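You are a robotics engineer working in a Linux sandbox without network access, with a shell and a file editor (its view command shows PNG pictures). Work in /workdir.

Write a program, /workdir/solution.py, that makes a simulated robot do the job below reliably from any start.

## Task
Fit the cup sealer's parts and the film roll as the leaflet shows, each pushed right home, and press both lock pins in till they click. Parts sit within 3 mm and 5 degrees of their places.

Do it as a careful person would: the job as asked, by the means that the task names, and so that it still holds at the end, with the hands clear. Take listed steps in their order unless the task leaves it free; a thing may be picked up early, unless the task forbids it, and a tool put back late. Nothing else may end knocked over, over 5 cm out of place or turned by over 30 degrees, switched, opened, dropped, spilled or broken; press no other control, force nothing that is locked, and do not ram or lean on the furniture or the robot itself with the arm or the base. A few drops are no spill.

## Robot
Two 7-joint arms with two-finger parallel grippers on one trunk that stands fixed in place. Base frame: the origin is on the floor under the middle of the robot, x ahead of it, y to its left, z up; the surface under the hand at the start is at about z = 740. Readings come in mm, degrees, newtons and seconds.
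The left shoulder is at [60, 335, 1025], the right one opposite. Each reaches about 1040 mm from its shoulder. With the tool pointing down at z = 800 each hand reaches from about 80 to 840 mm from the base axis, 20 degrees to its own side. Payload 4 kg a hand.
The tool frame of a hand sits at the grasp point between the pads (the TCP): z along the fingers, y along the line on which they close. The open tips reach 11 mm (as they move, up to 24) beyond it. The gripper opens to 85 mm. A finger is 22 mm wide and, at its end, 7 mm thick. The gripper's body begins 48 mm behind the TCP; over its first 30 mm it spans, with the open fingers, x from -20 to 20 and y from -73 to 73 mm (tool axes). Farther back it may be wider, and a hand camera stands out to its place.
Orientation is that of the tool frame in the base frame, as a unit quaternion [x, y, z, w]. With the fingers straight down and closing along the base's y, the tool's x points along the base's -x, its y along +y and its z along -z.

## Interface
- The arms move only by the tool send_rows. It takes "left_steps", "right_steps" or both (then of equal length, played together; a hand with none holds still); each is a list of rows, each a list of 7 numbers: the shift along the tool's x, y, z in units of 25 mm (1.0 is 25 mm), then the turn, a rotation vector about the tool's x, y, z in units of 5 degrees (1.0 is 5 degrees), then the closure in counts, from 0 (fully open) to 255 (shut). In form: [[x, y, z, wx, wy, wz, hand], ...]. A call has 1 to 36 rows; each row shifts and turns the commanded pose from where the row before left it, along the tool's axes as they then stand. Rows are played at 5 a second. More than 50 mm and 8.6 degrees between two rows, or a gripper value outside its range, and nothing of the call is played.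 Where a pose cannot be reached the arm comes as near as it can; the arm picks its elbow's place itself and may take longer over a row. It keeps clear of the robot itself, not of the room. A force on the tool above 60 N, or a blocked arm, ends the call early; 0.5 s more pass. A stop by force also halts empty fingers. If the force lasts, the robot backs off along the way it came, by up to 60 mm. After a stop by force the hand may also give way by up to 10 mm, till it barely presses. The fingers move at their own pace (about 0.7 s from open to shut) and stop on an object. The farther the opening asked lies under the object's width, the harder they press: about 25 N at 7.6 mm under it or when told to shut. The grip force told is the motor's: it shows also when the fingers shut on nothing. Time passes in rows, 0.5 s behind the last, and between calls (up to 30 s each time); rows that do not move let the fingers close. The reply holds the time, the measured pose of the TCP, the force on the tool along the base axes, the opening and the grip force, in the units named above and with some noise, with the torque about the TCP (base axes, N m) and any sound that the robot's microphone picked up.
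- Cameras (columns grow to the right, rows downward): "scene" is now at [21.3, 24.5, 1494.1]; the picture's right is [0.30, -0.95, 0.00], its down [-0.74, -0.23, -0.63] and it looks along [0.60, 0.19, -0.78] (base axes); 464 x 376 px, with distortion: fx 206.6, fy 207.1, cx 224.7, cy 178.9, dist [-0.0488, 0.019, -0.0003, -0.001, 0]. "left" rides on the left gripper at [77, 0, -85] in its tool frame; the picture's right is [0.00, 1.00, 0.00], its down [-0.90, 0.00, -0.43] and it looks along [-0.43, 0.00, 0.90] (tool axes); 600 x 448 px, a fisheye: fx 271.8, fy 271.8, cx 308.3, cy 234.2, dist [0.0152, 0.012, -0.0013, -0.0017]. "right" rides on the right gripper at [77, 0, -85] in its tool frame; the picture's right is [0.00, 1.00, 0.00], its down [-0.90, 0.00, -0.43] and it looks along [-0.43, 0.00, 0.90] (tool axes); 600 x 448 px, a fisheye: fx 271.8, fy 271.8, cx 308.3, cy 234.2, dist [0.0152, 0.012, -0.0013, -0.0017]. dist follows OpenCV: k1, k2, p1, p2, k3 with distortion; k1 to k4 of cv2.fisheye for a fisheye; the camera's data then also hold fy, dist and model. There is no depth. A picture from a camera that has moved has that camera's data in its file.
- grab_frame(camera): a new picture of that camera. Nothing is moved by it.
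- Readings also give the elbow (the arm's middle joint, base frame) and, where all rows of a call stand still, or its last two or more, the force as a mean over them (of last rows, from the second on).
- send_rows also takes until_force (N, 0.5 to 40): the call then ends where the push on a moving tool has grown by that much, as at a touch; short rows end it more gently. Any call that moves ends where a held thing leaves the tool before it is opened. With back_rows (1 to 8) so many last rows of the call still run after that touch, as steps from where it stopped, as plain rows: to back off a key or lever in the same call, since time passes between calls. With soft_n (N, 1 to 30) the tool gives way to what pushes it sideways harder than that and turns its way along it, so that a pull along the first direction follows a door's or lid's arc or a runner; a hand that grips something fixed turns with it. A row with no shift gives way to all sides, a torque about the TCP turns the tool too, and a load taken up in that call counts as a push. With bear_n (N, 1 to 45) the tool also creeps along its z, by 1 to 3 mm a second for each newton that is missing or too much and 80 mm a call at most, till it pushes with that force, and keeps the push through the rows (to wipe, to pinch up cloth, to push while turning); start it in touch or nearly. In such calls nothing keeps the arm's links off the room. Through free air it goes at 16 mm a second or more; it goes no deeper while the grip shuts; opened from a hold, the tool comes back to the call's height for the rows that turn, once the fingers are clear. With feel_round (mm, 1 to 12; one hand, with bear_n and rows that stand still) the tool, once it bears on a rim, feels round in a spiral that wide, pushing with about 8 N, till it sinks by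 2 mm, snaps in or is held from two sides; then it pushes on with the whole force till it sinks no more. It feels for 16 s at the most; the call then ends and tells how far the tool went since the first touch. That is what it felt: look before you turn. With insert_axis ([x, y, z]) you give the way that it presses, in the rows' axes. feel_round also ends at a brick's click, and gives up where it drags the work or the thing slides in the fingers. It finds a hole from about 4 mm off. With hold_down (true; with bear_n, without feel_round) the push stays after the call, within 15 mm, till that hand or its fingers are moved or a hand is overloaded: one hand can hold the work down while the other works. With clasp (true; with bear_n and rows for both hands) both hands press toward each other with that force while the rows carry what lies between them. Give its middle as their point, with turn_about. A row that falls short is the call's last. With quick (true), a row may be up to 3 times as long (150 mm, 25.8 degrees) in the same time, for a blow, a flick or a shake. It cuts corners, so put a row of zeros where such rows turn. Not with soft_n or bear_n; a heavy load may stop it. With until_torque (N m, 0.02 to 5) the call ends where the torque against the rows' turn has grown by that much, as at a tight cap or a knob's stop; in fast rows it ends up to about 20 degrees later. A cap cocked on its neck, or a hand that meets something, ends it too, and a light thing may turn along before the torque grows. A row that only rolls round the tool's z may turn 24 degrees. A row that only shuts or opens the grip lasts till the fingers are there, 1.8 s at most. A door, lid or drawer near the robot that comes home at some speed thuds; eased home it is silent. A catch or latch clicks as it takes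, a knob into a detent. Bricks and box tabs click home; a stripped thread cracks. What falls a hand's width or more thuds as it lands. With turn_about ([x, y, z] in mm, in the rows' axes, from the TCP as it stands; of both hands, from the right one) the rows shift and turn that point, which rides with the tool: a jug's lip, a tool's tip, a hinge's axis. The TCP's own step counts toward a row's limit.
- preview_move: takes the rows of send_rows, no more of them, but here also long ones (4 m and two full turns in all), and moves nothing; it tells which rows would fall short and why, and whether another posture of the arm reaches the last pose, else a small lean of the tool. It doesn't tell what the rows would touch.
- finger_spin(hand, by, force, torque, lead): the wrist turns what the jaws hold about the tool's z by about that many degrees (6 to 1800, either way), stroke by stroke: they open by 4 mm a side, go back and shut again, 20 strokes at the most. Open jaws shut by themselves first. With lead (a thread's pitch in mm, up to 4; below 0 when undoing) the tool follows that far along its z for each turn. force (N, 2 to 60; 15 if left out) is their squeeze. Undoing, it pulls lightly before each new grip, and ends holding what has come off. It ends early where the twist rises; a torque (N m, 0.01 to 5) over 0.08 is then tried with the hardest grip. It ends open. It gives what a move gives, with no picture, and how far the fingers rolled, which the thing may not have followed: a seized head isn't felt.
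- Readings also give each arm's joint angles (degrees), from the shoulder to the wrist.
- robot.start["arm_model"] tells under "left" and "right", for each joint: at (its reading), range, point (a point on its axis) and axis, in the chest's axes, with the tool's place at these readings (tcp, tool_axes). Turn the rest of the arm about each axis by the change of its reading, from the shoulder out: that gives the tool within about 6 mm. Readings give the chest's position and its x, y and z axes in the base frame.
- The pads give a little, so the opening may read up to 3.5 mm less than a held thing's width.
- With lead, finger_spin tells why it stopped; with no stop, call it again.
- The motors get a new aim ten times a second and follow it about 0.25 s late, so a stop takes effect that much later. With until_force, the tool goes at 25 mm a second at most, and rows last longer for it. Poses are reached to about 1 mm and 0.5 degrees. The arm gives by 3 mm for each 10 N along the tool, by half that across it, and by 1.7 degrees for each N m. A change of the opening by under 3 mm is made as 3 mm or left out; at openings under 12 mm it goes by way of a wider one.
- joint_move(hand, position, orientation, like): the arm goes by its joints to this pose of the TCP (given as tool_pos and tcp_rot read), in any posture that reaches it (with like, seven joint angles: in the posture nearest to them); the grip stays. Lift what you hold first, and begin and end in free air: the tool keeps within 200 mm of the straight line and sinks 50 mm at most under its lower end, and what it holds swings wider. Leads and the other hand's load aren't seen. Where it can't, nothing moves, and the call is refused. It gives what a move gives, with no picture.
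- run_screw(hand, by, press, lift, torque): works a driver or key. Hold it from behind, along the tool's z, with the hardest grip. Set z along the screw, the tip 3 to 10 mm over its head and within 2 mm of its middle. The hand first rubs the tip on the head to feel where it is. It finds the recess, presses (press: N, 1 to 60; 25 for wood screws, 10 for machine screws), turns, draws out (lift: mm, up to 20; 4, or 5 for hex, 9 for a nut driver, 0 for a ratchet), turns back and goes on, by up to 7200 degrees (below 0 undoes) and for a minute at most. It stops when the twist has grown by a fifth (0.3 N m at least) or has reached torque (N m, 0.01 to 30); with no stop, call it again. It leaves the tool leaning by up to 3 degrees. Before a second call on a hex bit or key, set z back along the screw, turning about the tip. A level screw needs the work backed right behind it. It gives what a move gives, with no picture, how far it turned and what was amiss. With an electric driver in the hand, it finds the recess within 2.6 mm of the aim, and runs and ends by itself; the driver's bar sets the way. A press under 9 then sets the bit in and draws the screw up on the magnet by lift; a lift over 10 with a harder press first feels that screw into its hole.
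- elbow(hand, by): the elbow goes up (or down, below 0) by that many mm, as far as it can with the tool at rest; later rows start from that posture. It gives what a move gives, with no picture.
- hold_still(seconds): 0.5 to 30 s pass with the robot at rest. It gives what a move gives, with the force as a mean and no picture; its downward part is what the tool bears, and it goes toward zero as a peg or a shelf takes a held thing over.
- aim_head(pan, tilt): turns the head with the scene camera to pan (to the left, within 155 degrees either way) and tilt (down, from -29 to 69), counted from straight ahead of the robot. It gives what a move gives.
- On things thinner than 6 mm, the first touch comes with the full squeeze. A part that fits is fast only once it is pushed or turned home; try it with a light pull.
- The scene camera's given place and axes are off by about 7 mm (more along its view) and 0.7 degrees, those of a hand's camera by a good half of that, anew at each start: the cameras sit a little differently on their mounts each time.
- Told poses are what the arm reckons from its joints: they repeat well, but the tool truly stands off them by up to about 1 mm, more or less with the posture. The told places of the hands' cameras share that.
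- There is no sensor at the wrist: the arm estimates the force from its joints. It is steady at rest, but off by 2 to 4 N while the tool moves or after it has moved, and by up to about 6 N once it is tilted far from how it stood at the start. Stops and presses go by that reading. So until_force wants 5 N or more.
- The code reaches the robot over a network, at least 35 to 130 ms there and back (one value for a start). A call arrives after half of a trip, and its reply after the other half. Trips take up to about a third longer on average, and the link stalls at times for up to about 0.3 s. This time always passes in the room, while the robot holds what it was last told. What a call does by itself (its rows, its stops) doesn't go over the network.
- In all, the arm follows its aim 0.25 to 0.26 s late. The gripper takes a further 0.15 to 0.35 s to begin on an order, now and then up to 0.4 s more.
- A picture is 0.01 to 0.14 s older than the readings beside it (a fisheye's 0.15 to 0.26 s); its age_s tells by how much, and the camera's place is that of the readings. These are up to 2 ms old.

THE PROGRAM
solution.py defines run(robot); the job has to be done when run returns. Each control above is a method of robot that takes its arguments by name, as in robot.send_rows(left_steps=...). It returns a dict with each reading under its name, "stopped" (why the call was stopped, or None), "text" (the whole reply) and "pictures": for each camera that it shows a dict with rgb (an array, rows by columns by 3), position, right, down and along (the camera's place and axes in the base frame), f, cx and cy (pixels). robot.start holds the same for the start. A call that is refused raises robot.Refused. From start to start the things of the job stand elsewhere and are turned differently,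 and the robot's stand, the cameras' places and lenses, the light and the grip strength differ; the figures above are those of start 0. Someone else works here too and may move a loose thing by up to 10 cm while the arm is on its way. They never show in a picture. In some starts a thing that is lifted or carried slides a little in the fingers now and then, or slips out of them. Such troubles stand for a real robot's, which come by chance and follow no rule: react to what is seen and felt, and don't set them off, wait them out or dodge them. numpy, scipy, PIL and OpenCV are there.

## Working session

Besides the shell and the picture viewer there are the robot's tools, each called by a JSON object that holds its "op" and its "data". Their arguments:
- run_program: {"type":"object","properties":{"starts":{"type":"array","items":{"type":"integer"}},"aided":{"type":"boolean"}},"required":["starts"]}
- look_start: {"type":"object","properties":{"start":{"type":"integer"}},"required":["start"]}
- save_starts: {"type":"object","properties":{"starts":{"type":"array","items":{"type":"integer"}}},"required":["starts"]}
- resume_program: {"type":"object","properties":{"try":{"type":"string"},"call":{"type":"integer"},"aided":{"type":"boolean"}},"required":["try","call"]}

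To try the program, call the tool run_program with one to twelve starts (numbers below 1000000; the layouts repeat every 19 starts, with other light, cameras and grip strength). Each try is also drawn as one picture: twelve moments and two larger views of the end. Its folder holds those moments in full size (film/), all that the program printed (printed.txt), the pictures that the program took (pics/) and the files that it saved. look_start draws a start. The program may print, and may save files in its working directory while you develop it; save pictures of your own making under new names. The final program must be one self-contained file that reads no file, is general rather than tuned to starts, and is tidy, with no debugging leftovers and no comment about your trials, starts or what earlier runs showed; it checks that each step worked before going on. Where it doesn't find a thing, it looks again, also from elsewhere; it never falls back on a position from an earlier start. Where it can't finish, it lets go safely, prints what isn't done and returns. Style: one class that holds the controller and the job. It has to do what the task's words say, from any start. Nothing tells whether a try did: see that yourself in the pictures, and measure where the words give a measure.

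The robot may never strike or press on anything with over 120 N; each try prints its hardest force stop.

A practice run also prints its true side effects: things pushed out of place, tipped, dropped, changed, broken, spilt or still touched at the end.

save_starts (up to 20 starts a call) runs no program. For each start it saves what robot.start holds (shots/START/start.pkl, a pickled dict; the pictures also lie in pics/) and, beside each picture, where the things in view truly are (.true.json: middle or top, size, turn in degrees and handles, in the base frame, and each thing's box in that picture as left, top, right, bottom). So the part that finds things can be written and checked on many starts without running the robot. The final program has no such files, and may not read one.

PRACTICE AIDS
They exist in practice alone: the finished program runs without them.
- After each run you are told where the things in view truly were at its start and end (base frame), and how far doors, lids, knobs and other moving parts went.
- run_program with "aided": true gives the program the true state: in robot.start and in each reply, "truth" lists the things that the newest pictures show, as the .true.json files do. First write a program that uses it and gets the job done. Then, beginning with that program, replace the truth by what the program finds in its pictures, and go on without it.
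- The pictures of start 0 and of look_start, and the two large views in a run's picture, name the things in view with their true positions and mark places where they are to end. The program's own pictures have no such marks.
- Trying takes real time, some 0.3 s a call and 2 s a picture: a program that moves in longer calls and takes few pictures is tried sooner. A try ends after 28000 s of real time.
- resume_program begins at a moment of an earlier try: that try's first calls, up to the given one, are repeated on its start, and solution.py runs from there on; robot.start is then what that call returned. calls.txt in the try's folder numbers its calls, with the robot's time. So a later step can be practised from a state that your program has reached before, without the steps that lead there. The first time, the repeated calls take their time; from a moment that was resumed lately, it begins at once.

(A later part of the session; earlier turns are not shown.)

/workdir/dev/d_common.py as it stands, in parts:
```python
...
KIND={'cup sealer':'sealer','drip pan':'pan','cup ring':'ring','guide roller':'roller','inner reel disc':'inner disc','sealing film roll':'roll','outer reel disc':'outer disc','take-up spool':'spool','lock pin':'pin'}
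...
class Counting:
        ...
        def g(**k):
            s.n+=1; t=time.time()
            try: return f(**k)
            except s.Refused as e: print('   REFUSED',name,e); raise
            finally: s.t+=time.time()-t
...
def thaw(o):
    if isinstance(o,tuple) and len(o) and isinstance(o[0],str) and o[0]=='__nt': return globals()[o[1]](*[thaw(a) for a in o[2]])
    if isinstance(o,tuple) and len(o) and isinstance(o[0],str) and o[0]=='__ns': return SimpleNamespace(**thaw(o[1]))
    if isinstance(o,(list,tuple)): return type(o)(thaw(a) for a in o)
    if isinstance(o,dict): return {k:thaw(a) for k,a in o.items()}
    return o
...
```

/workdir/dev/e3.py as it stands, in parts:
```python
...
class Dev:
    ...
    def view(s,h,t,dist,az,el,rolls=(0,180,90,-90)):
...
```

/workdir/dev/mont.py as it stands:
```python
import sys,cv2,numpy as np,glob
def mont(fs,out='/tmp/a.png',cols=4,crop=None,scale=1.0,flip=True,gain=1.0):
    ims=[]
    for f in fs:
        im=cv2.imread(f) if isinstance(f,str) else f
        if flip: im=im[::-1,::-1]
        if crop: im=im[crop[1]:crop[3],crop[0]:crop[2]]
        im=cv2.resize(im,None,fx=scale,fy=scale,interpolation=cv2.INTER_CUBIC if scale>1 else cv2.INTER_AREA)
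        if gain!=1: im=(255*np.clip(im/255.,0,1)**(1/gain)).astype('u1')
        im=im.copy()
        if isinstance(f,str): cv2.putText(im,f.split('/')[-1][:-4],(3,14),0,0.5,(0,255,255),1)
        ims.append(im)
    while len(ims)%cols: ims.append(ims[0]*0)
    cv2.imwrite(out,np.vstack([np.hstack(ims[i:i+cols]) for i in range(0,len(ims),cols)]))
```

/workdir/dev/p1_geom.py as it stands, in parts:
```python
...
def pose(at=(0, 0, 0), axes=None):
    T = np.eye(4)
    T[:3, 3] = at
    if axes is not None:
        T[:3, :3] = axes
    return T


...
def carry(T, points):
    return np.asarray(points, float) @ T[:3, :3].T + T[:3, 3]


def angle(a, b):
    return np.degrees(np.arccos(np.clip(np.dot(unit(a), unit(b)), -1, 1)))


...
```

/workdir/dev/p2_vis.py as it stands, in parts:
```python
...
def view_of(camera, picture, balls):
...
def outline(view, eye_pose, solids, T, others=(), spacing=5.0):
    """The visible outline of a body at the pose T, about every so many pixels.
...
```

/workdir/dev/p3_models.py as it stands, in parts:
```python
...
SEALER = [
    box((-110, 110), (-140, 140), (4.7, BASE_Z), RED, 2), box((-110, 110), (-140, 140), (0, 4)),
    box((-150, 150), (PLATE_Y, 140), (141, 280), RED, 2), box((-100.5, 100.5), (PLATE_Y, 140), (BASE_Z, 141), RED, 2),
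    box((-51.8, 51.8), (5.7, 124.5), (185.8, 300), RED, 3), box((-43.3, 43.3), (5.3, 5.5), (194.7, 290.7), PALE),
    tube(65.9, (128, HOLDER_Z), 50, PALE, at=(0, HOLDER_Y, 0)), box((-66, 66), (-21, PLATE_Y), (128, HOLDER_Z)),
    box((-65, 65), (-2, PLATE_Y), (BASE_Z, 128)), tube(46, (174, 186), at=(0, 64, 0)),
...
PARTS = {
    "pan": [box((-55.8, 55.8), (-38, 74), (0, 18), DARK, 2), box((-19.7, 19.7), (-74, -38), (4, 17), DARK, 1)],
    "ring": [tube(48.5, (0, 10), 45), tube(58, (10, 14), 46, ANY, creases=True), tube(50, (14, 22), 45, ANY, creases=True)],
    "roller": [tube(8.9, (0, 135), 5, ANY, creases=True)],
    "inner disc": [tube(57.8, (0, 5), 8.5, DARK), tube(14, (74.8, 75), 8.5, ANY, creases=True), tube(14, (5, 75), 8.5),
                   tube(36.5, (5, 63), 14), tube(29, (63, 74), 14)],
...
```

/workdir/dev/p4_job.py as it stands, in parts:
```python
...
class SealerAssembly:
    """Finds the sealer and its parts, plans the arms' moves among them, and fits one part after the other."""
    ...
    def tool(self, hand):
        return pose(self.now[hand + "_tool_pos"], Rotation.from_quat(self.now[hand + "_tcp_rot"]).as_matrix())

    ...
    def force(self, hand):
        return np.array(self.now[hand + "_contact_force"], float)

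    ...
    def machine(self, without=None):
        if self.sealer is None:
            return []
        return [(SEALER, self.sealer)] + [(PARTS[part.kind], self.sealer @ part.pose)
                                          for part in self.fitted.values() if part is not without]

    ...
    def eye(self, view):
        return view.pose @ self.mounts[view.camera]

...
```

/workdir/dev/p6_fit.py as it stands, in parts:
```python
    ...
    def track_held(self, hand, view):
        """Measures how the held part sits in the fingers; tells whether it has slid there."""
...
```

```bash
cd /workdir/runs; f(){ sed -e 's/STOP stopped in row \([0-9]*\).*changed by.*/STOP r\1/' -e 's/  */ /g' $1 | cut -c1-180; }; for s in 3 6 11 9; do echo == $s; f 010_start$s/log.txt | grep -v mounts | head -48; done
```

```text
== 3
[86 311s] found spool [ 571 -326 747] 0.69 | outer disc [403 459 748] 0.74 | pan [ 398 -194 746] 0.93 | inner disc [550 429 747] 0.75 | pin [356 155 742] 0.58 | pin [276 324 743] 0
[86 311s] SAVED 0 real 1288s robot 263s
[86 311s] PLAN drip pan left cost 78 tilt 35 w 40 cam dn n=4 0.5s
[93 352s] track pan [1.25 0.5 0.71 0.05 0.17 0.09] at [ 399.36 -193.1 746.6 ] [93] [104]
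[99 359s] track pan [-0.23 -0.08 0.23 0.03 -0.01 -0.03] at [ 399.13 -193.17 746.84] [93 59] [104 80]
[105 365s] track pan [ 0.19 -1.26 -0.07 -0.15 -0.04 -1.01] at [ 399.31 -194.44 746.77] [60 57] [82 89]
[110 371s] grip left 40.3 42.1
[114 375s] held [ 0.05 -0.04 0.01 0.01 -0.03 -0.01] 0.63/83 | loose [ 0.55 -0.04 -0.69 0.02 0.04 -0.02] 0.65/80 
[117 378s] held [-0.03 -0.04 -0.02 0.01 0.04 -0. ] 0.60/79 | loose [-1.68 -0.05 2.11 0.01 -0.09 0.01] 0.60/80 
[117 378s] sealer [-0.22 -0.13 0.86 -0.01 0.02 0. ] 0.58/182 [ 0.75 6.49 0.9 -0.01 0.02 -0.45] 0.75/170
[123 389s] held [-0.05 -0.01 -0.03 0. 0.01 -0. ] 0.30/88 | loose [-0.52 -0.05 0.15 -0. 0.76 0.01] 0.58/89 SLID
[123 389s] sealer [ 0.08 0.02 0.91 -0.01 0.01 0. ] 0.79/229
[129 394s] held [-0.02 -0.01 -0.02 0. 0.03 -0. ] 0.66/91 | loose [ 0.62 -0.04 -1.05 0.01 0.19 0. ] 0.64/92 
[129 394s] sealer [ 0.2 0. 0.8 -0.01 -0. 0.03] 0.90/108
[133 398s] slide drip pan short 0 home [ -0.2 -153.9 43.5] F0 [ 4.2 -1.3 -0.2]
[134 399s] send l 7.3mm {'until_f': 6} F [ 4. -1. -0.8] at [ -0.2 -171.5 45.7] o 40.0 
[135 400s] send l 11.5mm {'until_f': 8} F [ 4.5 -1.5 -1. ] at [ -0.3 -160.8 45.6] o 40.0 
[136 402s] send l 12.8mm {'until_f': 8} F [ 3.7 -0.1 -0.3] at [ -1.1 -159.2 46. ] o 40.0 STOP r6
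[136 402s] slid: left 6.8 felt False
[141 409s] sealer [-0.18 0.04 0.36 -0.01 0. -0.05] 0.35/153 [-1.05 -7.93 0.44 -0. 0.01 0.45] 0.44/167
[141 409s] shortfall drip pan None -2:11/75 4:22/78 5:24/80 18:9/85 33:12/94
[141 409s] PUSH drip pan 6.8
drip pan: no hand finds a way to push the drip pan
[143 411s] sealer [ 0.04 -0.04 0.37 -0. 0.01 -0.02] 0.44/164 [ 0.06 -0.09 0.34 -0. 0.01 -0.04] 0.44/163
[143 411s] shortfall drip pan None -1:11/75 4:24/78 4:25/79 19:8/85 33:13/94
[143 411s] PUSH drip pan 6.8
drip pan: no hand finds a way to push the drip pan
[145 412s] sealer [-0. -0.03 0.38 -0. 0.01 0. ] 0.42/164 [-2. 2.89 -0.05 0. -0. -0.79] 0.44/153
[145 412s] shortfall drip pan None -1:11/75 4:24/78 4:25/80 18:12/85 33:13/94
[145 412s] PUSH drip pan 6.8
drip pan: no hand finds a way to push the drip pan
[147 414s] sealer [-0.05 0.01 0.34 -0. 0.01 0. ] 0.43/163 [-0.07 0.04 0.34 -0. 0.01 0.02] 0.43/163
[147 414s] shortfall drip pan None -1:11/75 4:22/78 5:17/80 18:11/85 33:12/94
[147 414s] PUSH drip pan 6.8
drip pan: no hand finds a way to push the drip pan
[149 416s] sealer [-0.05 0.01 0.34 -0. 0.01 0.01] 0.42/164 [-1.93 2.81 -0.03 0. -0. -0.79] 0.42/154
[149 416s] shortfall drip pan None -1:11/75 4:25/79 5:21/80 19:9/85 33:13/94
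[149 416s] PUSH drip pan 6.8
drip pan: no hand finds a way to push the drip pan
[151 417s] sealer [ 0.09 -0.03 0.35 -0. 0.01 -0.02] 0.43/163 [-1.69 2.66 0.01 0. -0. -0.89] 0.42/156
[151 417s] shortfall drip pan None -1:11/75 4:24/78 4:25/80 18:11/85 33:13/94
[151 417s] PUSH drip pan 6.8
drip pan: no hand finds a way to push the drip pan
[151 417s] FAILED drip pan
== 6
[85 305s] found spool [ 615 -390 741] 0.74 | outer disc [441 516 747] 0.74 | pan [ 499 -143 745] 0.92 | inner disc [642 485 746] 0.65 | pin [416 314 743] 0.65 | pin [485 353 744] 0
[85 305s] SAVED 0 real 1305s robot 266s
[85 305s] PLAN drip pan left cost 76 tilt 35 w 40 cam dn n=10 1.6s
[91 345s] track pan [ 0.58 0.14 0.8 -0.04 0.15 -0.15] at [ 499.64 -142.73 745.66] [71] [82]
[97 351s] track pan [-2.08 0.55 3.28 0.01 -0.28 0.38] at [ 497.56 -142.17 748.94] [43 25] [82 86]
[103 356s] track pan [ 3.01 0.42 -0.9 0.17 0.01 3.04] at [ 497.56 -142.17 748.94] [28 10] [86 96]
drip pan: the pan is no longer where it was seen
[116 380s] found pan [ 562 -139 744] 0.84 missing [] 6s leaflet []
[116 380s] PLAN drip pan right cost 76 tilt 35 w 40 cam dn n=11 0.6s
[121 394s] track pan [-0.67 -0.76 2.19 0.08 0.03 0.12] at [ 561.78 -139.89 746.01] [95] [106]
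[127 400s] track pan [ 0.14 0.07 -0.11 0.04 -0.03 -0.08] at [ 561.92 -139.82 745.9 ] [95 65] [106 84]
[133 406s] track pan [ 0.07 0.18 0.08 -0.04 0.04 0.07] at [ 561.99 -139.63 745.98] [65 51] [84 93]
[138 411s] grip right 40.0 29.4
[142 415s] held [-0.06 0.02 -0.06 0. -0.05 -0. ] 0.45/84 | loose [ 1.09 -0.06 -1.94 0.02 0.2 -0.02] 0.51/86 
[146 420s] held [-0.23 -0.02 -0.16 0.01 -0.04 -0.01] 0.53/84 | loose [ 0.45 0.01 -1.6 0.02 0.2 0. ] 0.53/85 
[146 420s] sealer [ 0.56 0.34 0.55 -0. 0.01 -0.05] 0.78/181
[152 429s] held [ 0.03 0. 0.03 0. 0.01 -0. ] 0.17/84 | loose [ 0.99 -0.01 -2.36 0.02 1.13 -0.01] 0.58/87 SLID
[152 429s] sealer [ 0.11 0.33 0.49 -0. 0. -0.04] 0.82/221
[158 434s] held [-0.1 -0. -0.04 0. -0.01 0. ] 0.61/86 | loose [-1.39 -0.04 1.86 0. -0.25 -0.01] 0.62/83 
[158 434s] sealer [ 0.1 0. 0.4 -0.01 0. 0.02] 0.96/86
[162 437s] slide drip pan short 0 home [ 0.4 -151.6 42.2] F0 [-0.6 -0.9 1.3]
[163 439s] send r 7.2mm {'until_f': 6} F [-0.4 -0.6 0.5] at [ 0.4 -169.4 44.3] o 40.0 
[164 440s] send r 11.8mm {'until_f': 8} F [-1.5 0.3 1. ] at [ 0.3 -157.6 44.4] o 40.0 
[165 442s] send r 12.0mm {'until_f': 8} F [-1.6 -0.5 0.9] at [ -0.4 -155.3 43.8] o 40.0 STOP r7
[165 442s] slid: left 6.0 felt False
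[170 448s] sealer [-0.22 -0. 0.25 -0. 0.01 -0. ] 0.52/152 [-0.68 -1.42 0.24 -0. 0.01 0.22] 0.55/154
[170 448s] shortfall drip pan 9.7 0:40/78 10:50/83 10:49/83 23:32/91 27:33/94
[170 448s] PUSH drip pan 9.7
drip pan: no hand finds a way to push the drip pan
[172 450s] sealer [ 0.03 0. 0.01 -0. 0. 0. ] 0.64/7
[172 450s] shortfall drip pan None 0:0/0 7:0/0 14:0/0 21:0/0 28:0/0
[172 450s] PUSH drip pan 9.7
drip pan: no hand finds a way to push the drip pan
[174 451s] sealer [ 0.05 0. 0.01 -0. 0. 0. ] 0.64/7
[174 451s] shortfall drip pan None 0:0/0 7:0/0 14:0/0 21:0/0 28:0/0
[174 451s] PUSH drip pan 9.7
drip pan: no hand finds a way to push the drip pan
[176 452s] sealer [ 0.04 0. 0.01 -0. 0. 0. ] 0.64/7
[176 452s] shortfall drip pan None 0:0/0 7:0/0 14:0/0 21:0/0 28:0/0
[176 452s] PUSH drip pan 9.7
drip pan: no hand finds a way to push the drip pan
[178 454s] sealer [ 0.04 0. 0.01 -0. 0. 0. ] 0.64/7
[178 454s] shortfall drip pan None 0:0/0 7:0/0 14:0/0 21:0/0 28:0/0
[178 454s] PUSH drip pan 9.7
drip pan: no hand finds a way to push the drip pan
[178 454s] FAILED drip pan
== 11
[84 301s] found spool [ 765 -271 740] 0.74 | outer disc [347 521 746] 0.66 | pan [ 396 -144 746] 0.93 | inner disc [547 481 745] 0.64 | pin [390 358 743] 0.51 | pin [289 280 743] 0
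[84 301s] SAVED 0 real 1113s robot 285s
[84 301s] PLAN drip pan right cost 86 tilt 18 w 40 cam up n=1 1.5s
[90 343s] track pan [ 1.71 -0.18 3.61 0.02 -0.01 0.1 ] at [ 397.29 -143.94 749.34] [78] [88]
[96 349s] track pan [-0.03 -0. -0.74 -0.04 -0.08 -0.11] at [ 397.26 -143.94 748.6 ] [85 95] [ 88 112]
[102 354s] track pan [-0.11 0.01 -0.25 -0.12 -0.09 -0.09] at [ 397.15 -143.93 748.35] [95 74] [112 98]
[107 360s] grip right 40.0 31.5
[111 364s] held [-0.22 -0.06 0.22 0. -0.21 -0.01] 0.72/86 | loose [-0.4 -0.16 1.48 0.01 4.4 -0.02] 0.65/71 
[117 377s] held [-0.08 -0.04 0.21 0. -0.16 -0.03] 0.62/85 | loose [-0.16 -0.02 0.99 0.03 3.08 -0.06] 0.78/70 SLID
[117 377s] sealer [ 0.63 0.43 1.05 -0.01 -0. -0. ] 0.91/160
[123 386s] held [-0.03 0. -0.03 0. -0. -0. ] 0.65/16 | loose [-0.1 0. 0.01 0.01 0.04 -0.01] 0.65/16 
[123 386s] sealer [-0.12 -0.03 1.2 -0.02 -0.01 -0.06] 0.57/401 [ 0.26 -0.74 1.13 0.02 0.02 -0.01] 0.58/407
[129 392s] held [0. 0. 0. 0. 0. 0.] 0.00/0 | loose [0. 0. 0. 0. 0. 0.] 0.00/0 
[129 392s] sealer [ 0.3 0.07 1.11 -0.02 -0.01 -0.06] 0.39/481 [ 0.43 -0.86 1.22 -0.03 0.03 0.07] 0.50/496
[133 395s] slide drip pan short 0 home [ 0.1 -150.1 46.5] F0 [ 0.4 -1.8 1.3]
[134 396s] send r 6.6mm {'until_f': 6} F [-1.4 -1.6 -0.7] at [ -0.2 -168.5 48.7] o 40.0 
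[135 398s] send r 12.4mm {'until_f': 8} F [-1.4 -2.7 -2.3] at [ -0. -155.8 49.1] o 40.0 
[136 400s] send r 11.7mm {'until_f': 8} F [ 0.3 -2.4 -2.5] at [ 0.2 -150.8 49.3] o 40.0 STOP r9
[136 400s] slid: left 5.7 felt True
[141 407s] sealer [ 0.04 0.61 0.54 -0.01 -0. -0.02] 0.62/193
[141 407s] shortfall drip pan 12.9 1:51/66 7:33/72 13:54/73 20:39/75 29:24/75
[141 407s] PUSH drip pan 12.9
drip pan: no hand finds a way to push the drip pan
[143 408s] sealer [-0.67 0.01 0.03 -0. -0.01 0.05] 0.46/53 [-2.78 -5.56 0. -0. 0. -0.18] 0.56/48
[143 408s] shortfall drip pan None 0:0/0 7:0/0 14:0/0 21:0/0 28:0/0
[143 408s] PUSH drip pan 12.9
drip pan: no hand finds a way to push the drip pan
[145 410s] sealer [-0.04 -0.06 0. -0. -0. 0. ] 0.56/48 [-0.53 -0.53 -0. -0. -0. -0.22] 0.56/48
[145 410s] shortfall drip pan None 0:0/0 7:0/0 14:0/0 21:0/0 28:0/0
[145 410s] PUSH drip pan 12.9
drip pan: no hand finds a way to push the drip pan
[147 411s] sealer [-0.03 -0.03 -0. -0. 0. -0. ] 0.56/48 [-0.57 -0.51 -0.01 -0. -0. -0.26] 0.56/48
[147 411s] shortfall drip pan None 0:0/0 7:0/0 14:0/0 21:0/0 28:0/0
[147 411s] PUSH drip pan 12.9
drip pan: no hand finds a way to push the drip pan
[149 412s] sealer [ 0.01 0. -0.01 -0. 0. -0. ] 0.58/48 [-0.23 -0.19 -0.01 -0. -0. -0.12] 0.58/48
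[149 412s] shortfall drip pan None 0:0/0 7:0/0 14:0/0 21:0/0 28:0/0
[149 412s] PUSH drip pan 12.9
drip pan: no hand finds a way to push the drip pan
[151 414s] sealer [ 0. -0.02 -0.01 -0. 0. -0.01] 0.54/48 [-0.53 -0.49 -0.01 -0. -0. -0.26] 0.54/48
[151 414s] shortfall drip pan None 0:0/0 7:0/0 14:0/0 21:0/0 28:0/0
[151 414s] PUSH drip pan 12.9
drip pan: no hand finds a way to push the drip pan
[151 414s] FAILED drip pan
== 9
[85 315s] found spool [ 521 -275 747] 0.64 | outer disc [327 492 747] 0.72 | pan [ 348 -143 747] 0.92 | inner disc [496 479 746] 0.78 | pin [278 407 743] 0.62 | pin [306 140 743] 0
[85 315s] SAVED 0 real 1208s robot 285s
[85 315s] PLAN drip pan right cost 133 tilt 50 w 3 cam up n=12 4.1s
[91 356s] track pan [ 0. 0.23 -0.49 -0. -0.02 0.04] at [ 348.45 -143.02 746.07] [27] [31]
[97 363s] track pan [ 0.02 -0.11 -0.35 -0. -0.02 0.13] at [ 348.47 -143.13 745.72] [27 46] [31 51]
[103 368s] track pan [-0.06 0.15 0.37 -0.18 -0. 0. ] at [ 348.41 -142.98 746.09] [ 45 103] [ 51 122]
[108 374s] grip right 2.8 32.3
[112 378s] held [ 0.18 -0.12 0.04 0.04 0.02 -0.03] 0.83/139 | loose [ 0.36 -0.07 -0.02 0.1 -0.09 -0.12] 0.95/138 
[123 402s] held [ 0.02 -0.23 0. 0.05 -0.01 -0.01] 0.56/138 | loose [ 1.71 -0.06 -0.54 0.13 -2.93 -0.25] 0.87/137 SLID
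[123 402s] sealer [-0.4 1.17 -0.11 0. 0.01 -0.03] 0.55/246 [ 1.3 1.79 -0.23 0. 0.01 -1.12] 0.55/248
[129 412s] held [ 0.06 -0.01 0.06 -0. 0.01 0.01] 0.50/86 | loose [ 0.37 -0.01 -4.17 0.02 1.85 -0. ] 0.67/87 SLID
[129 412s] sealer [ 0.61 -0.27 -0.35 0.03 0.02 -0.04] 0.51/516 [ 0.72 -0.25 -0.36 0.03 0.02 -0.12] 0.50/515
[135 417s] held [-0.2 -0.05 -0.07 0.01 -0.05 -0.01] 0.36/115 | loose [-2.05 -0.25 5.04 0.06 0.89 0.03] 0.70/114 SLID
[135 417s] sealer [-0.14 -0.37 0.01 0.02 0.03 -0. ] 0.50/487 [-0.14 -0.39 0.01 0.02 0.03 -0.01] 0.50/486
[139 421s] slide drip pan short 0 home [ -45.8 -125.3 45.8] F0 [0.6 0.8 0.6]
[140 423s] send r 9.2mm {'until_f': 6} F [ 0.4 -0.6 0.7] at [ -45.2 -142.2 47.4] o 2.8 
[141 424s] send r 10.9mm {'until_f': 8} F [ 0.1 -1.3 0.7] at [ -45.2 -132.2 46.4] o 2.8 
[142 427s] send r 12.9mm {'until_f': 8} F [-0.9 -0.7 0.9] at [ -44.6 -125.7 46.6] o 2.8 STOP r10
[142 427s] slid: left 6.9 felt True
[147 434s] sealer [ 0.05 0.31 -0.19 0. 0. -0.04] 0.45/285 [ 0.75 0.21 -0.38 0. 0. -0.27] 0.47/284
[147 434s] shortfall drip pan 1.2 1:40/63 1:41/63 14:34/56 14:34/56 30:20/61
[147 434s] DONE drip pan
[147 434s] SAVED 1 real 1360s robot 426s
[147 434s] PLAN cup ring left cost 65 tilt 0 w 6.4 cam dn n=12 1.3s
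[158 461s] track ring [-1.36 -0.02 6.06 -0.01 -0.17 0. ] at [ 409.99 -263.01 752.42] [183] [385]
[164 468s] track ring [-0.17 0.18 1.91 0.12 -0.28 0. ] at [ 409.83 -262.82 754.33] [211 212] [387 446]
[170 474s] track ring [ 0.17 0.03 -0.25 0.13 -0.25 0. ] at [ 409.99 -262.79 754.08] [208 183] [446 439]
[175 479s] grip left 0.0 29.0
cup ring: the fingers did not close on the ring as they should
[178 484s] PLAN cup ring left cost 44 tilt 0 w 6.4 cam dn n=12 2.0s
[182 489s] track ring [ 0.08 -0.05 0.33 0.05 -0.1 0. ] at [ 410.07 -262.84 754.42] [210] [380]
[188 495s] track ring [ 0.19 -0. -0.35 0.02 -0.12 -0. ] at [ 410.26 -262.84 754.07] [215 228] [376 446]
[194 501s] track ring [-0.01 0.11 -0.4 0.05 0.15 0. ] at [ 410.24 -262.73 753.66] [227 172] [442 438]
[199 507s] grip left 0.0 29.3
cup ring: the fingers did not close on the ring as they should
[202 511s] PLAN cup ring left cost 44 tilt 0 w 6.4 cam dn n=12 1.6s
[206 516s] track ring [-0.02 -0.21 0.88 0. -0.1 -0. ] at [ 410.22 -262.94 754.54] [208] [378]
[212 523s] track ring [ 0.05 0.14 -0.8 0.05 -0.14 0. ] at [ 410.28 -262.79 753.75] [201 219] [373 440]
[218 529s] track ring [-0.05 -0. -0.01 0.13 -0.03 0. ] at [ 410.23 -262.8 753.73] [221 183] [440 445]
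[223 534s] grip left 0.0 30.1
cup ring: the fingers did not close on the ring as they should
[226 539s] PLAN cup ring left cost 44 tilt 0 w 6.4 cam dn n=12 1.9s
[230 544s] track ring [ 0.13 0.04 0.57 -0.02 -0.12 -0. ] at [ 410.36 -262.76 754.3 ] [208] [376]
[236 550s] track ring [-0.11 0.07 -0.25 -0.04 -0.05 -0. ] at [ 410.25 -262.69 754.05] [208 218] [376 447]
[242 556s] track ring [-0.17 -0.05 -0.25 0.05 -0.12 0. ] at [ 410.08 -262.74 753.8 ] [215 170] [443 442]
[247 562s] grip left 0.0 29.6
cup ring: the fingers did not close on the ring as they should
[250 566s] PLAN cup ring left cost 44 tilt 0 w 6.4 cam dn n=12 1.5s
```

```bash
cd /workdir/dev; cat > tr.py <<'EOF'
# offline loader for trace.pkl of a run
import json,pickle,sys,time,glob,os
os.chdir('/tmp')
exec(''.join(open(f'/workdir/dev/{f}.py').read() for f in ('p1_geom','p2_vis','p3_models','p4_job','p5_find','p6_fit','d_common')))
print=_print
np.set_printoptions(precision=1,suppress=True,linewidth=170)
sys.path.insert(0,'/workdir/dev')
from mont import mont
_P={}
def pics(run):
    if run not in _P:
        _P[run]=[(f[:-5]+'.png',json.load(open(f))) for f in sorted(glob.glob(f'/workdir/runs/{run}/pics/*.json')) if 'true' not in f]
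    return _P[run]
def fill(run,o):
    if isinstance(o,View):
        if isinstance(o.rgb,tuple):
            c,p,n=o.rgb
            cand=[(abs(i-n),f,j) for i,(f,j) in enumerate(pics(run)) if f.endswith(c+'.png') and np.abs(np.array(j['position'])-p).max()<0.11]
            _,f,j=min(cand,key=lambda a:a[0]); j=dict(j,rgb=cv2.imread(f)[...,::-1],model='fisheye' if o.fisheye else 'x',dist=o.dist)
            v=o._replace(rgb=view_of(c,j,o.balls).rgb); NAMES[id(v.rgb)]=(os.path.basename(f),v.rgb); return v
        return o
    if isinstance(o,(list,tuple)) and not hasattr(o,'_fields'): return type(o)(fill(run,a) for a in o)
    return o
NAMES={}
def trace(run):
    out=[]
    with open(f'/workdir/runs/{run}/trace.pkl','rb') as f:
        while True:
            try: out.append(pickle.load(f))
            except EOFError: return out
def entry(run,e):
    name,d,args=thaw(e); j=SealerAssembly.__new__(SealerAssembly); j.__dict__.update(d); return name,j,fill(run,args)
def truths(j):
    tr=j.now.get('truth') or []; return tr['things'] if isinstance(tr,dict) else tr
def draw(view,eye,items,scale=2,gain=1.3):
    im=(255*np.clip(view.rgb/255,0,1)**(1/gain)).astype('u1')[...,::-1]; im=cv2.resize(im,None,fx=scale,fy=scale,interpolation=cv2.INTER_CUBIC)
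    for solids,T,others,col in items:
        _,px,n,tint,_=outline(view,eye,solids,T,others)
        for p in px: cv2.circle(im,tuple(int(round(a)) for a in ((p+.5)*scale-.5)*8),8,col,-1,cv2.LINE_AA,3)
    return im
EOF
cat > /tmp/t.py <<'EOF'
exec(open('/workdir/dev/tr.py').read())
run='010_start2'; T=trace(run)
print([(i,e[0],e[1]['robot']) for i,e in enumerate(T) if e[0]=='track_held'])
n,j,a=entry(run,T[-60]); print(json.dumps(truths(j))[:1500]); print([k for k in j.now])
print(pics(run)[20])
EOF
export OMP_NUM_THREADS=1 OPENBLAS_NUM_THREADS=1; python /tmp/t.py
```

```text
[(15, 'track_held', 111), (16, 'track_held', 114), (18, 'track_held', 120), (20, 'track_held', 126), (27, 'track_held', 164), (28, 'track_held', 168), (30, 'track_held', 174), (32, 'track_held', 180), (39, 'track_held', 217), (40, 'track_held', 223), (42, 'track_held', 229), (52, 'track_held', 282), (53, 'track_held', 286), (55, 'track_held', 292), (65, 'track_held', 348), (66, 'track_held', 354), (68, 'track_held', 360), (81, 'track_held', 429), (82, 'track_held', 433), (84, 'track_held', 439), (86, 'track_held', 444), (88, 'track_held', 450)]
[{"name": "cup sealer", "centre": [581.0, 89.0, 938.0], "size": [300.0, 280.0, 397.0], "yaw": -90.0, "tilt": 0, "foot_top_z": [740.0, 1137.0]}, {"name": "drip pan", "centre": [492.0, 88.0, 765.0], "size": [112.0, 148.0, 18.0], "yaw": -90.0, "tilt": 0, "foot_top_z": [756.0, 774.0]}, {"name": "cup ring", "centre": [509.0, 88.0, 879.0], "size": [116.0, 116.0, 22.0], "yaw": -46.0, "tilt": 0, "foot_top_z": [868.0, 890.0]}, {"name": "guide roller", "centre": [639.0, 171.0, 895.0], "size": [18.0, 17.0, 135.0], "yaw": 90.0, "tilt": 90, "foot_top_z": [883.0, 908.0]}, {"name": "guide roller", "centre": [639.0, 7.0, 895.0], "size": [18.0, 17.0, 135.0], "yaw": 90.0, "tilt":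 90, "foot_top_z": [883.0, 908.0]}, {"name": "inner reel disc", "centre": [663.0, 207.0, 979.0], "size": [116.0, 116.0, 75.0], "yaw": 90.0, "tilt": 90, "foot_top_z": [907.0, 1052.0]}, {"name": "sealing film roll", "centre": [516.0, 360.0, 811.0], "size": [96.0, 96.0, 130.0], "yaw": -90.0, "tilt": 0, "foot_top_z": [746.0, 876.0]}, {"name": "outer reel disc", "centre": [431.0, 480.0, 767.0], "size": [116.0, 116.0, 43.0], "yaw": -90.0, "tilt": 0, "foot_top_z": [746.0, 789.0]}, {"name": "take-up spool", "centre": [621.0, -275.0, 822.0], "size": [80.0, 80.0, 153.0], "yaw": -90.0, "tilt": 0, "foot_top_z": [746.0, 899.0]}, {"name": "lock pin", "centre": [349.0, 391.0, 762.0], "size": [16.0, 16.0, 45.0], "yaw": 16.0, "tilt": 0, "foot_top_z": [740.0, 785.0]}, {"name": "lock pin", "centre": [397.0, 372.0, 768.0], "size": [16.0, 
['stopped', 'clock', 'left_tool_pos', 'left_tcp_rot', 'left_contact_force', 'left_mean force', 'left_torque', 'left_opening', 'left_grasp_force', 'left_joint angles', 'left_elbow', 'right_tool_pos', 'right_tcp_rot', 'right_contact_force', 'right_mean force', 'right_torque', 'right_opening', 'right_grasp_force', 'right_joint angles', 'right_elbow', 'chest position', 'chest axes', 'head pan, tilt', 'truth']
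('/workdir/runs/010_start2/pics/134_right.png', {'position': [417.7, -144.8, 983.0], 'right': [-0.0097, -1.0, -0.0001], 'down': [-0.9999, 0.0098, 0.01], 'along': [-0.01, 0.0002, -1.0], 'f': 271.8, 'cx': 308.3, 'cy': 234.2, 'fy': 271.8, 'dist': [0.0152, 0.012, -0.0013, -0.0017], 'model': 'fisheye', 'age_s': 0.219})
```

```bash
cat > /tmp/t.py <<'EOF'
exec(open('/workdir/dev/tr.py').read())
run='010_start2'; T=trace(run); ims=[]
for i in (81,82,88,66):
    n,j,(h,v)=entry(run,T[i]); held=j.held[h]; before=held.pose.copy(); j.track_held(h,v)
    P=j.tool(h)@held.pose; name={'roll':'sealing film roll','inner disc':'inner reel disc'}[held.kind]
    print(i,NAMES[id(v.rgb)][0],carry(P,(0,0,65 if held.kind=='roll' else 37.5)),angle(P[:3,2],Z),[(t['centre'],t['tilt'],t['yaw']) for t in truths(j) if t['name']==name], j.now[h+'_torque'],j.force(h))
    ims.append(draw(v,j.eye(v),[(PARTS[held.kind],P,j.machine(),(0,255,0)),(SEALER,j.sealer,[(PARTS[held.kind],P)],(255,255,0))],1.3))
mont(ims,cols=2)
EOF
export OMP_NUM_THREADS=1 OPENBLAS_NUM_THREADS=1; python /tmp/t.py
```

```text
81 467_left.png [517.7 360.9 909.7] 2.530350718430176 [([518.0, 360.0, 910.0], 1, -88.0)] [-0.05, 0.07, -0.1] [-0.3  1.1 -3.1]
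82 471_left.png [424.  207.4 980.3] 89.85968313062563 [([424.0, 208.0, 980.0], 88, 92.0)] [-0.14, 0.59, 0.06] [ 0.1  0.  -1.4]
88 488_left.png [453.4 207.9 979.9] 89.89098326595942 [([454.0, 212.0, 975.0], 82, 94.0)] [0.0, 0.34, 0.12] [-0.3 -1.2 -2.6]
66 389_left.png [451.7 207.1 978.6] 93.63931151420242 [([452.0, 207.0, 982.0], 90, 90.0)] [-0.2, 0.0, -0.18] [-0.6  1.7 -2. ]
```

View /tmp/a.png

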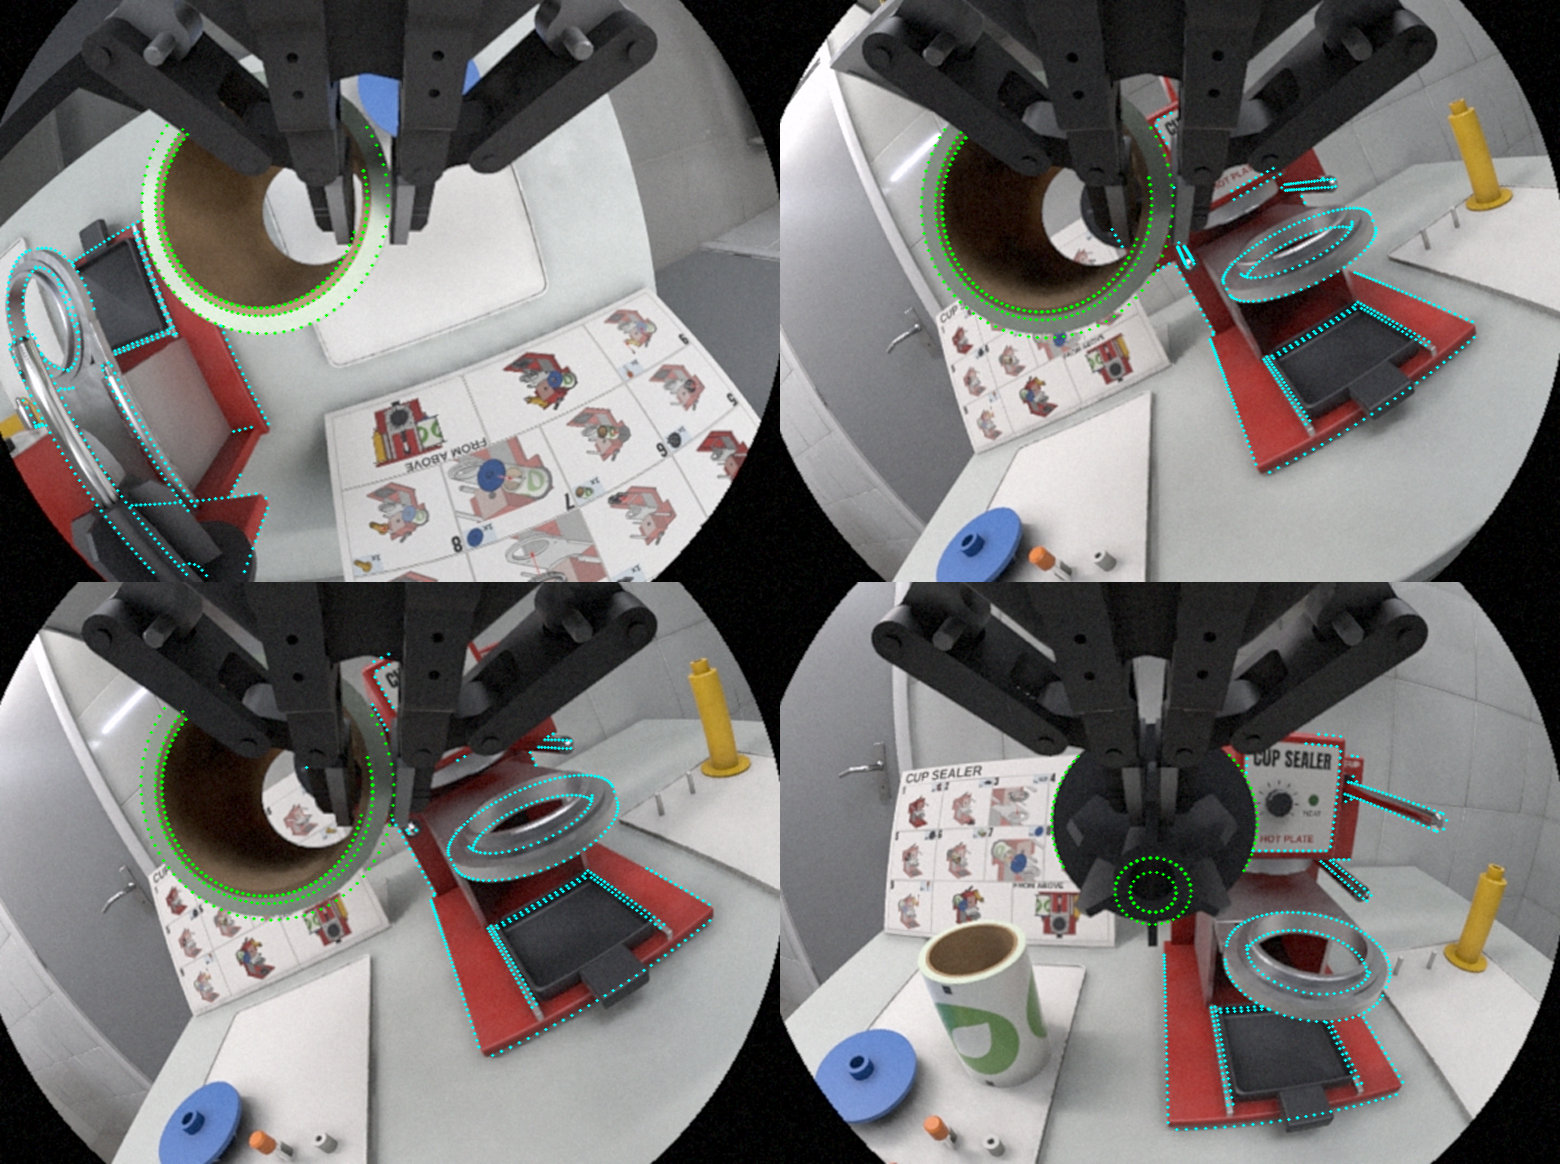

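```bash
cat > /tmp/t.py <<'EOF'
exec(open('/workdir/dev/tr.py').read())
MID={'pan':(0,0,9),'ring':(0,0,11),'roller':(0,0,67.5),'inner disc':(0,0,37.5),'roll':(0,0,65),'outer disc':(0,0,21.5),'spool':(0,0,76.5),'pin':(0,0,22.5)}
for run in sorted(glob.glob('/workdir/runs/010*')):
    run=run.split('/')[-1]; T=trace(run); print(run); first=None
    for i,e in enumerate(T):
        if e[0]!='track_held': continue
        name,d,args=thaw(e); j=SealerAssembly.__new__(SealerAssembly); j.__dict__.update(d); h=args[0]; held=j.held[h]
        if first is None or first[0]!=held.kind or np.abs(first[2]-held.origin).max()>0: first=(held.kind,held.gripped.copy(),held.origin); print('  ',held.kind,end=': ')
        P=j.tool(h)@first[1]; c=carry(P,MID[held.kind]); tt=[t for t in truths(j) if KIND.get(t['name'])==held.kind]
        if not tt: print('none',end=' | '); continue
        t=min(tt,key=lambda t:np.linalg.norm(t['centre']-c))
        print(i,((t['centre']-c)@j.tool(h)[:3,:3]).round(1),f"{t['tilt']-angle(P[:3,2],Z):.0f}",end=' | ')
        if i+1==len(T) or not any(a[0]=='track_held' for a in T[i+1:i+3]): print()
EOF
export OMP_NUM_THREADS=1 OPENBLAS_NUM_THREADS=1; python /tmp/t.py; cd /workdir/runs;  f(){ sed -e 's/STOP stopped in row \([0-9]*\).*changed by.*/STOP r\1/' -e 's/  */ /g' $1 | cut -c1-150; }; f 010_start5/log.txt | grep -v mounts | sed -n 7,40p
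```

```text
010_start1
   pan: 15 [0.3 0.7 2.5] -0 | 16 [-0.3  1.   2.2] 0 | 18 [0.5 0.7 2. ] 0 | 20 [ 2.8 -0.1 -4.4] 3 | 
   ring: 27 [0.3 0.3 0.9] -0 | 28 [-0.9 -0.   1. ] -0 | 30 [-1.4 -0.2  1.6] -0 | 32 [-1.2  0.2  1.6] -0 | 
   roller: 39 [-1.7  0.8  1.2] -0 | 40 [-0.2  0.2  1.5] 0 | 42 [-0.1  0.3  1. ] -0 | 
   roller: 52 [0.1 0.4 0.1] 0 | 53 [ 1.4 -0.3 -0.3] 0 | 55 [ 1.3 -0.5 -0.7] -0 | 
010_start11
   pan: 15 [-0.3 -1.3  1.9] -0 | 16 [-1.1  1.   2. ] -0 | 18 [-1.2  0.9  2. ] -0 | 20 [ 0.8  1.2 -1.3] -3 | 
010_start2
   pan: 15 [-0.4  0.1  2.1] -0 | 16 [0.  0.1 1.8] -0 | 18 [-0.7  0.2  1.2] 0 | 20 [ 0.2  0.1 -0. ] -2 | 
   ring: 27 [ 0.9 -0.5  0.2] -0 | 28 [ 0.6 -0.3  0.1] -0 | 30 [ 0.9 -0.2  0.8] -0 | 32 [ 0.7 -0.1  0.3] -0 | 
   roller: 39 [-0.6 -1.  -1.3] -0 | 40 [-1.2 -1.  -1.8] -0 | 42 [-1.  -0.4 -1.2] -0 | 
   roller: 52 [-0.9  0.5  0.5] -0 | 53 [-0.9 -0.3  0.3] -0 | 55 [-0.9  0.5  0.7] 0 | 
   inner disc: 65 [-2.2  1.2 -0.3] -0 | 66 [-2.9  0.5 -0. ] 0 | 68 [-2.2  0.4  0.3] -0 | 
   roll: 81 [0.2 0.4 0.5] 1 | 82 [-0.7 -0.   0.4] 0 | 84 [-0.7 -0.6  0.6] -0 | 86 [-0.1  0.   0. ] -0 | 88 [-0.3  0.3  1. ] -0 | 
010_start3
   pan: 15 [1.5 0.7 0.1] -0 | 16 [1.  0.8 0.2] -0 | 18 [1.4 1.6 0.2] -0 | 20 [1.  0.7 0.2] -0 | 
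010_start5
   pan: 15 [ 0.  -0.5  2.2] -0 | 16 [-0.9 -0.4  2.4] 0 | 18 [-1. -1.  2.] 0 | 20 [ 0.5 -0.6  1.5] -1 | 22 [-0.1 -0.7  1.9] -1 | 24 [ 1.4 -0.2 -2.7] 2 | 
   ring: 31 [-0.3  0.6  0.6] -0 | 
010_start6
   pan: 19 [ 0.5 -0.6 -0.2] -0 | 20 [ 0.9 -0.5 -1. ] -0 | 22 [ 0.6 -0.1 -0.3] -0 | 24 [ 0.4 -0.4 -0.6] -0 | 
010_start8
010_start9
   pan: 15 [ 0.5 -0.   0.1] -0 | 16 [-0.6  0.5 -0.3] -0 | 18 [-0.1  0.2 -0.6] 0 | 20 [-0.2  0.  -0.7] 1 | 
[114 364s] grip left 40.0 43.8
[118 368s] held [-0.24 -0. 0.09 -0.01 -0.12 -0.01] 0.65/93 | loose [-0.76 0. 0.7 -0.01 0.25 -0.14] 0.67/93 
[121 371s] held [-0.07 0. 0.2 -0. -0.12 -0.02] 0.64/93 | loose [-0.44 -0. 0.82 0.01 0.18 -0.09] 0.64/93 
[121 371s] sealer [ 0.87 -0.03 -0.16 0.01 -0. 0.1 ] 0.85/171
[127 380s] held [ 0.19 0. -0.04 0. 0.1 -0.01] 0.24/96 | loose [-0.34 -0. 0.35 0.05 1.22 0.07] 0.63/96 SLID
[127 380s] sealer [ 0.4 -0.14 0.03 0.05 0. 0.05] 0.78/373
[128 382s] send l 13.5mm {'until_f': 9} F [-0.7 -1.2 0.5] at [ -0.2 -175.7 51.8] o 40.0 STOP r3
[129 383s] send l 5.4mm {'until_f': 9} F [-0.6 0.8 0.3] at [ -0.2 -176.9 51.9] o 40.0 STOP r1
drip pan: the left hand met something on its way
[134 389s] held [-0.25 -0. 0.18 0.01 -0.18 0.01] 0.57/96 | loose [-1.34 0. 1.4 0.03 0.49 -0.22] 0.76/96 SLID
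[134 389s] sealer [ 0.1 -0.29 0.27 0. -0. -0.02] 0.86/205
[140 399s] held [ 0.01 0. -0.17 0.01 0.08 -0.02] 0.56/92 | loose [ 0.18 0. -0.69 0.07 1.27 -0.05] 0.68/95 
[140 399s] sealer [ 0.11 0.07 0.12 0.04 0.04 -0. ] 0.77/456
[146 404s] held [ 0. -0.01 -0. -0. -0. 0.01] 0.39/53 | loose [-1.33 -0. 1. -0.02 1.83 0.03] 0.40/53 
[146 404s] sealer [ 0.13 0.12 0.14 0.07 0.02 -0.07] 0.70/403
[150 407s] slide drip pan short 0 home [ 0.1 -150.7 46.3] F0 [ 1.4 -0.2 6.9]
[151 408s] send l 7.7mm {'until_f': 6} F [-0.3 -1.2 1.5] at [ -0.1 -173.2 48.2] o 40.3 STOP r4
[152 410s] send l 4.5mm {'until_f': 6} F [-0.3 -1.5 0.1] at [ -0.7 -168.2 48.7] o 40.3 
[153 411s] send l 11.5mm {'until_f': 8} F [ 0.2 -3.7 1.6] at [ 0.1 -157.8 48.6] o 40.3 
[154 413s] send l 13.1mm {'until_f': 8} F [-1.1 -3. 0.7] at [ 0.3 -153. 48.8] o 40.3 STOP r8
[154 413s] slid: left 7.1 felt True
[159 420s] sealer [-0.85 -0.17 -0.63 0.02 0.02 0.02] 0.61/198
[159 420s] shortfall drip pan None 1:33/84 6:13/73 14:20/68 23:8/74 31:5/75
[159 420s] DONE drip pan
[159 420s] SAVED 1 real 1316s robot 428s
[159 420s] PLAN cup ring left cost 55 tilt 0 w 6.4 cam dn n=12 2.2s
[164 429s] track ring [-0.24 -0.69 6.21 -0.19 0.06 -0. ] at [ 410.73 -314.38 754.52] [208] [358]
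[170 435s] track ring [ 0. -0.04 0.14 -0.15 0.1 -0. ] at [ 410.73 -314.41 754.66] [208 179] [358 411]
[176 440s] track ring [-0.01 -0.66 -7.53 0.28 -0.21 0. ] at [ 410.72 -315.07 747.12] [243 291] [399 448]
[181 445s] grip left 6.1 42.9
[185 449s] held [-0.24 0.12 -0.14 -0.02 0.02 0.03] 0.18/371 | loose [-1.65 0.59 -5.24 0.02 -3.93 0.01] 0.40/371 SLID
cup ring: the left hand finds no way to the place of the cup ring
cup ring: the left hand finds no way to the place of the cup ring
cup ring: the left hand finds no way to the place of the cup ring
```

```bash
cat > /tmp/t.py <<'EOF'
exec(open('/workdir/dev/tr.py').read())
ims=[]
for run,i,i0 in (('010_start2',18,15),('010_start5',18,15),('010_start2',30,27),('010_start5',31,31),('010_start2',42,39),('010_start2',55,52)):
    T=trace(run); g=thaw(T[i0])[1]['held']
    n,j,(h,v)=entry(run,T[i]); held=j.held[h]
    P=j.tool(h)@g[h].gripped
    ims.append(draw(v,j.eye(v),[(PARTS[held.kind],P,j.machine(),(0,255,0))],1.1,1.6)[60:493,60:600])
mont(ims,cols=3)
EOF
export OMP_NUM_THREADS=1 OPENBLAS_NUM_THREADS=1; python /tmp/t.py
```

```text
(no output)
```

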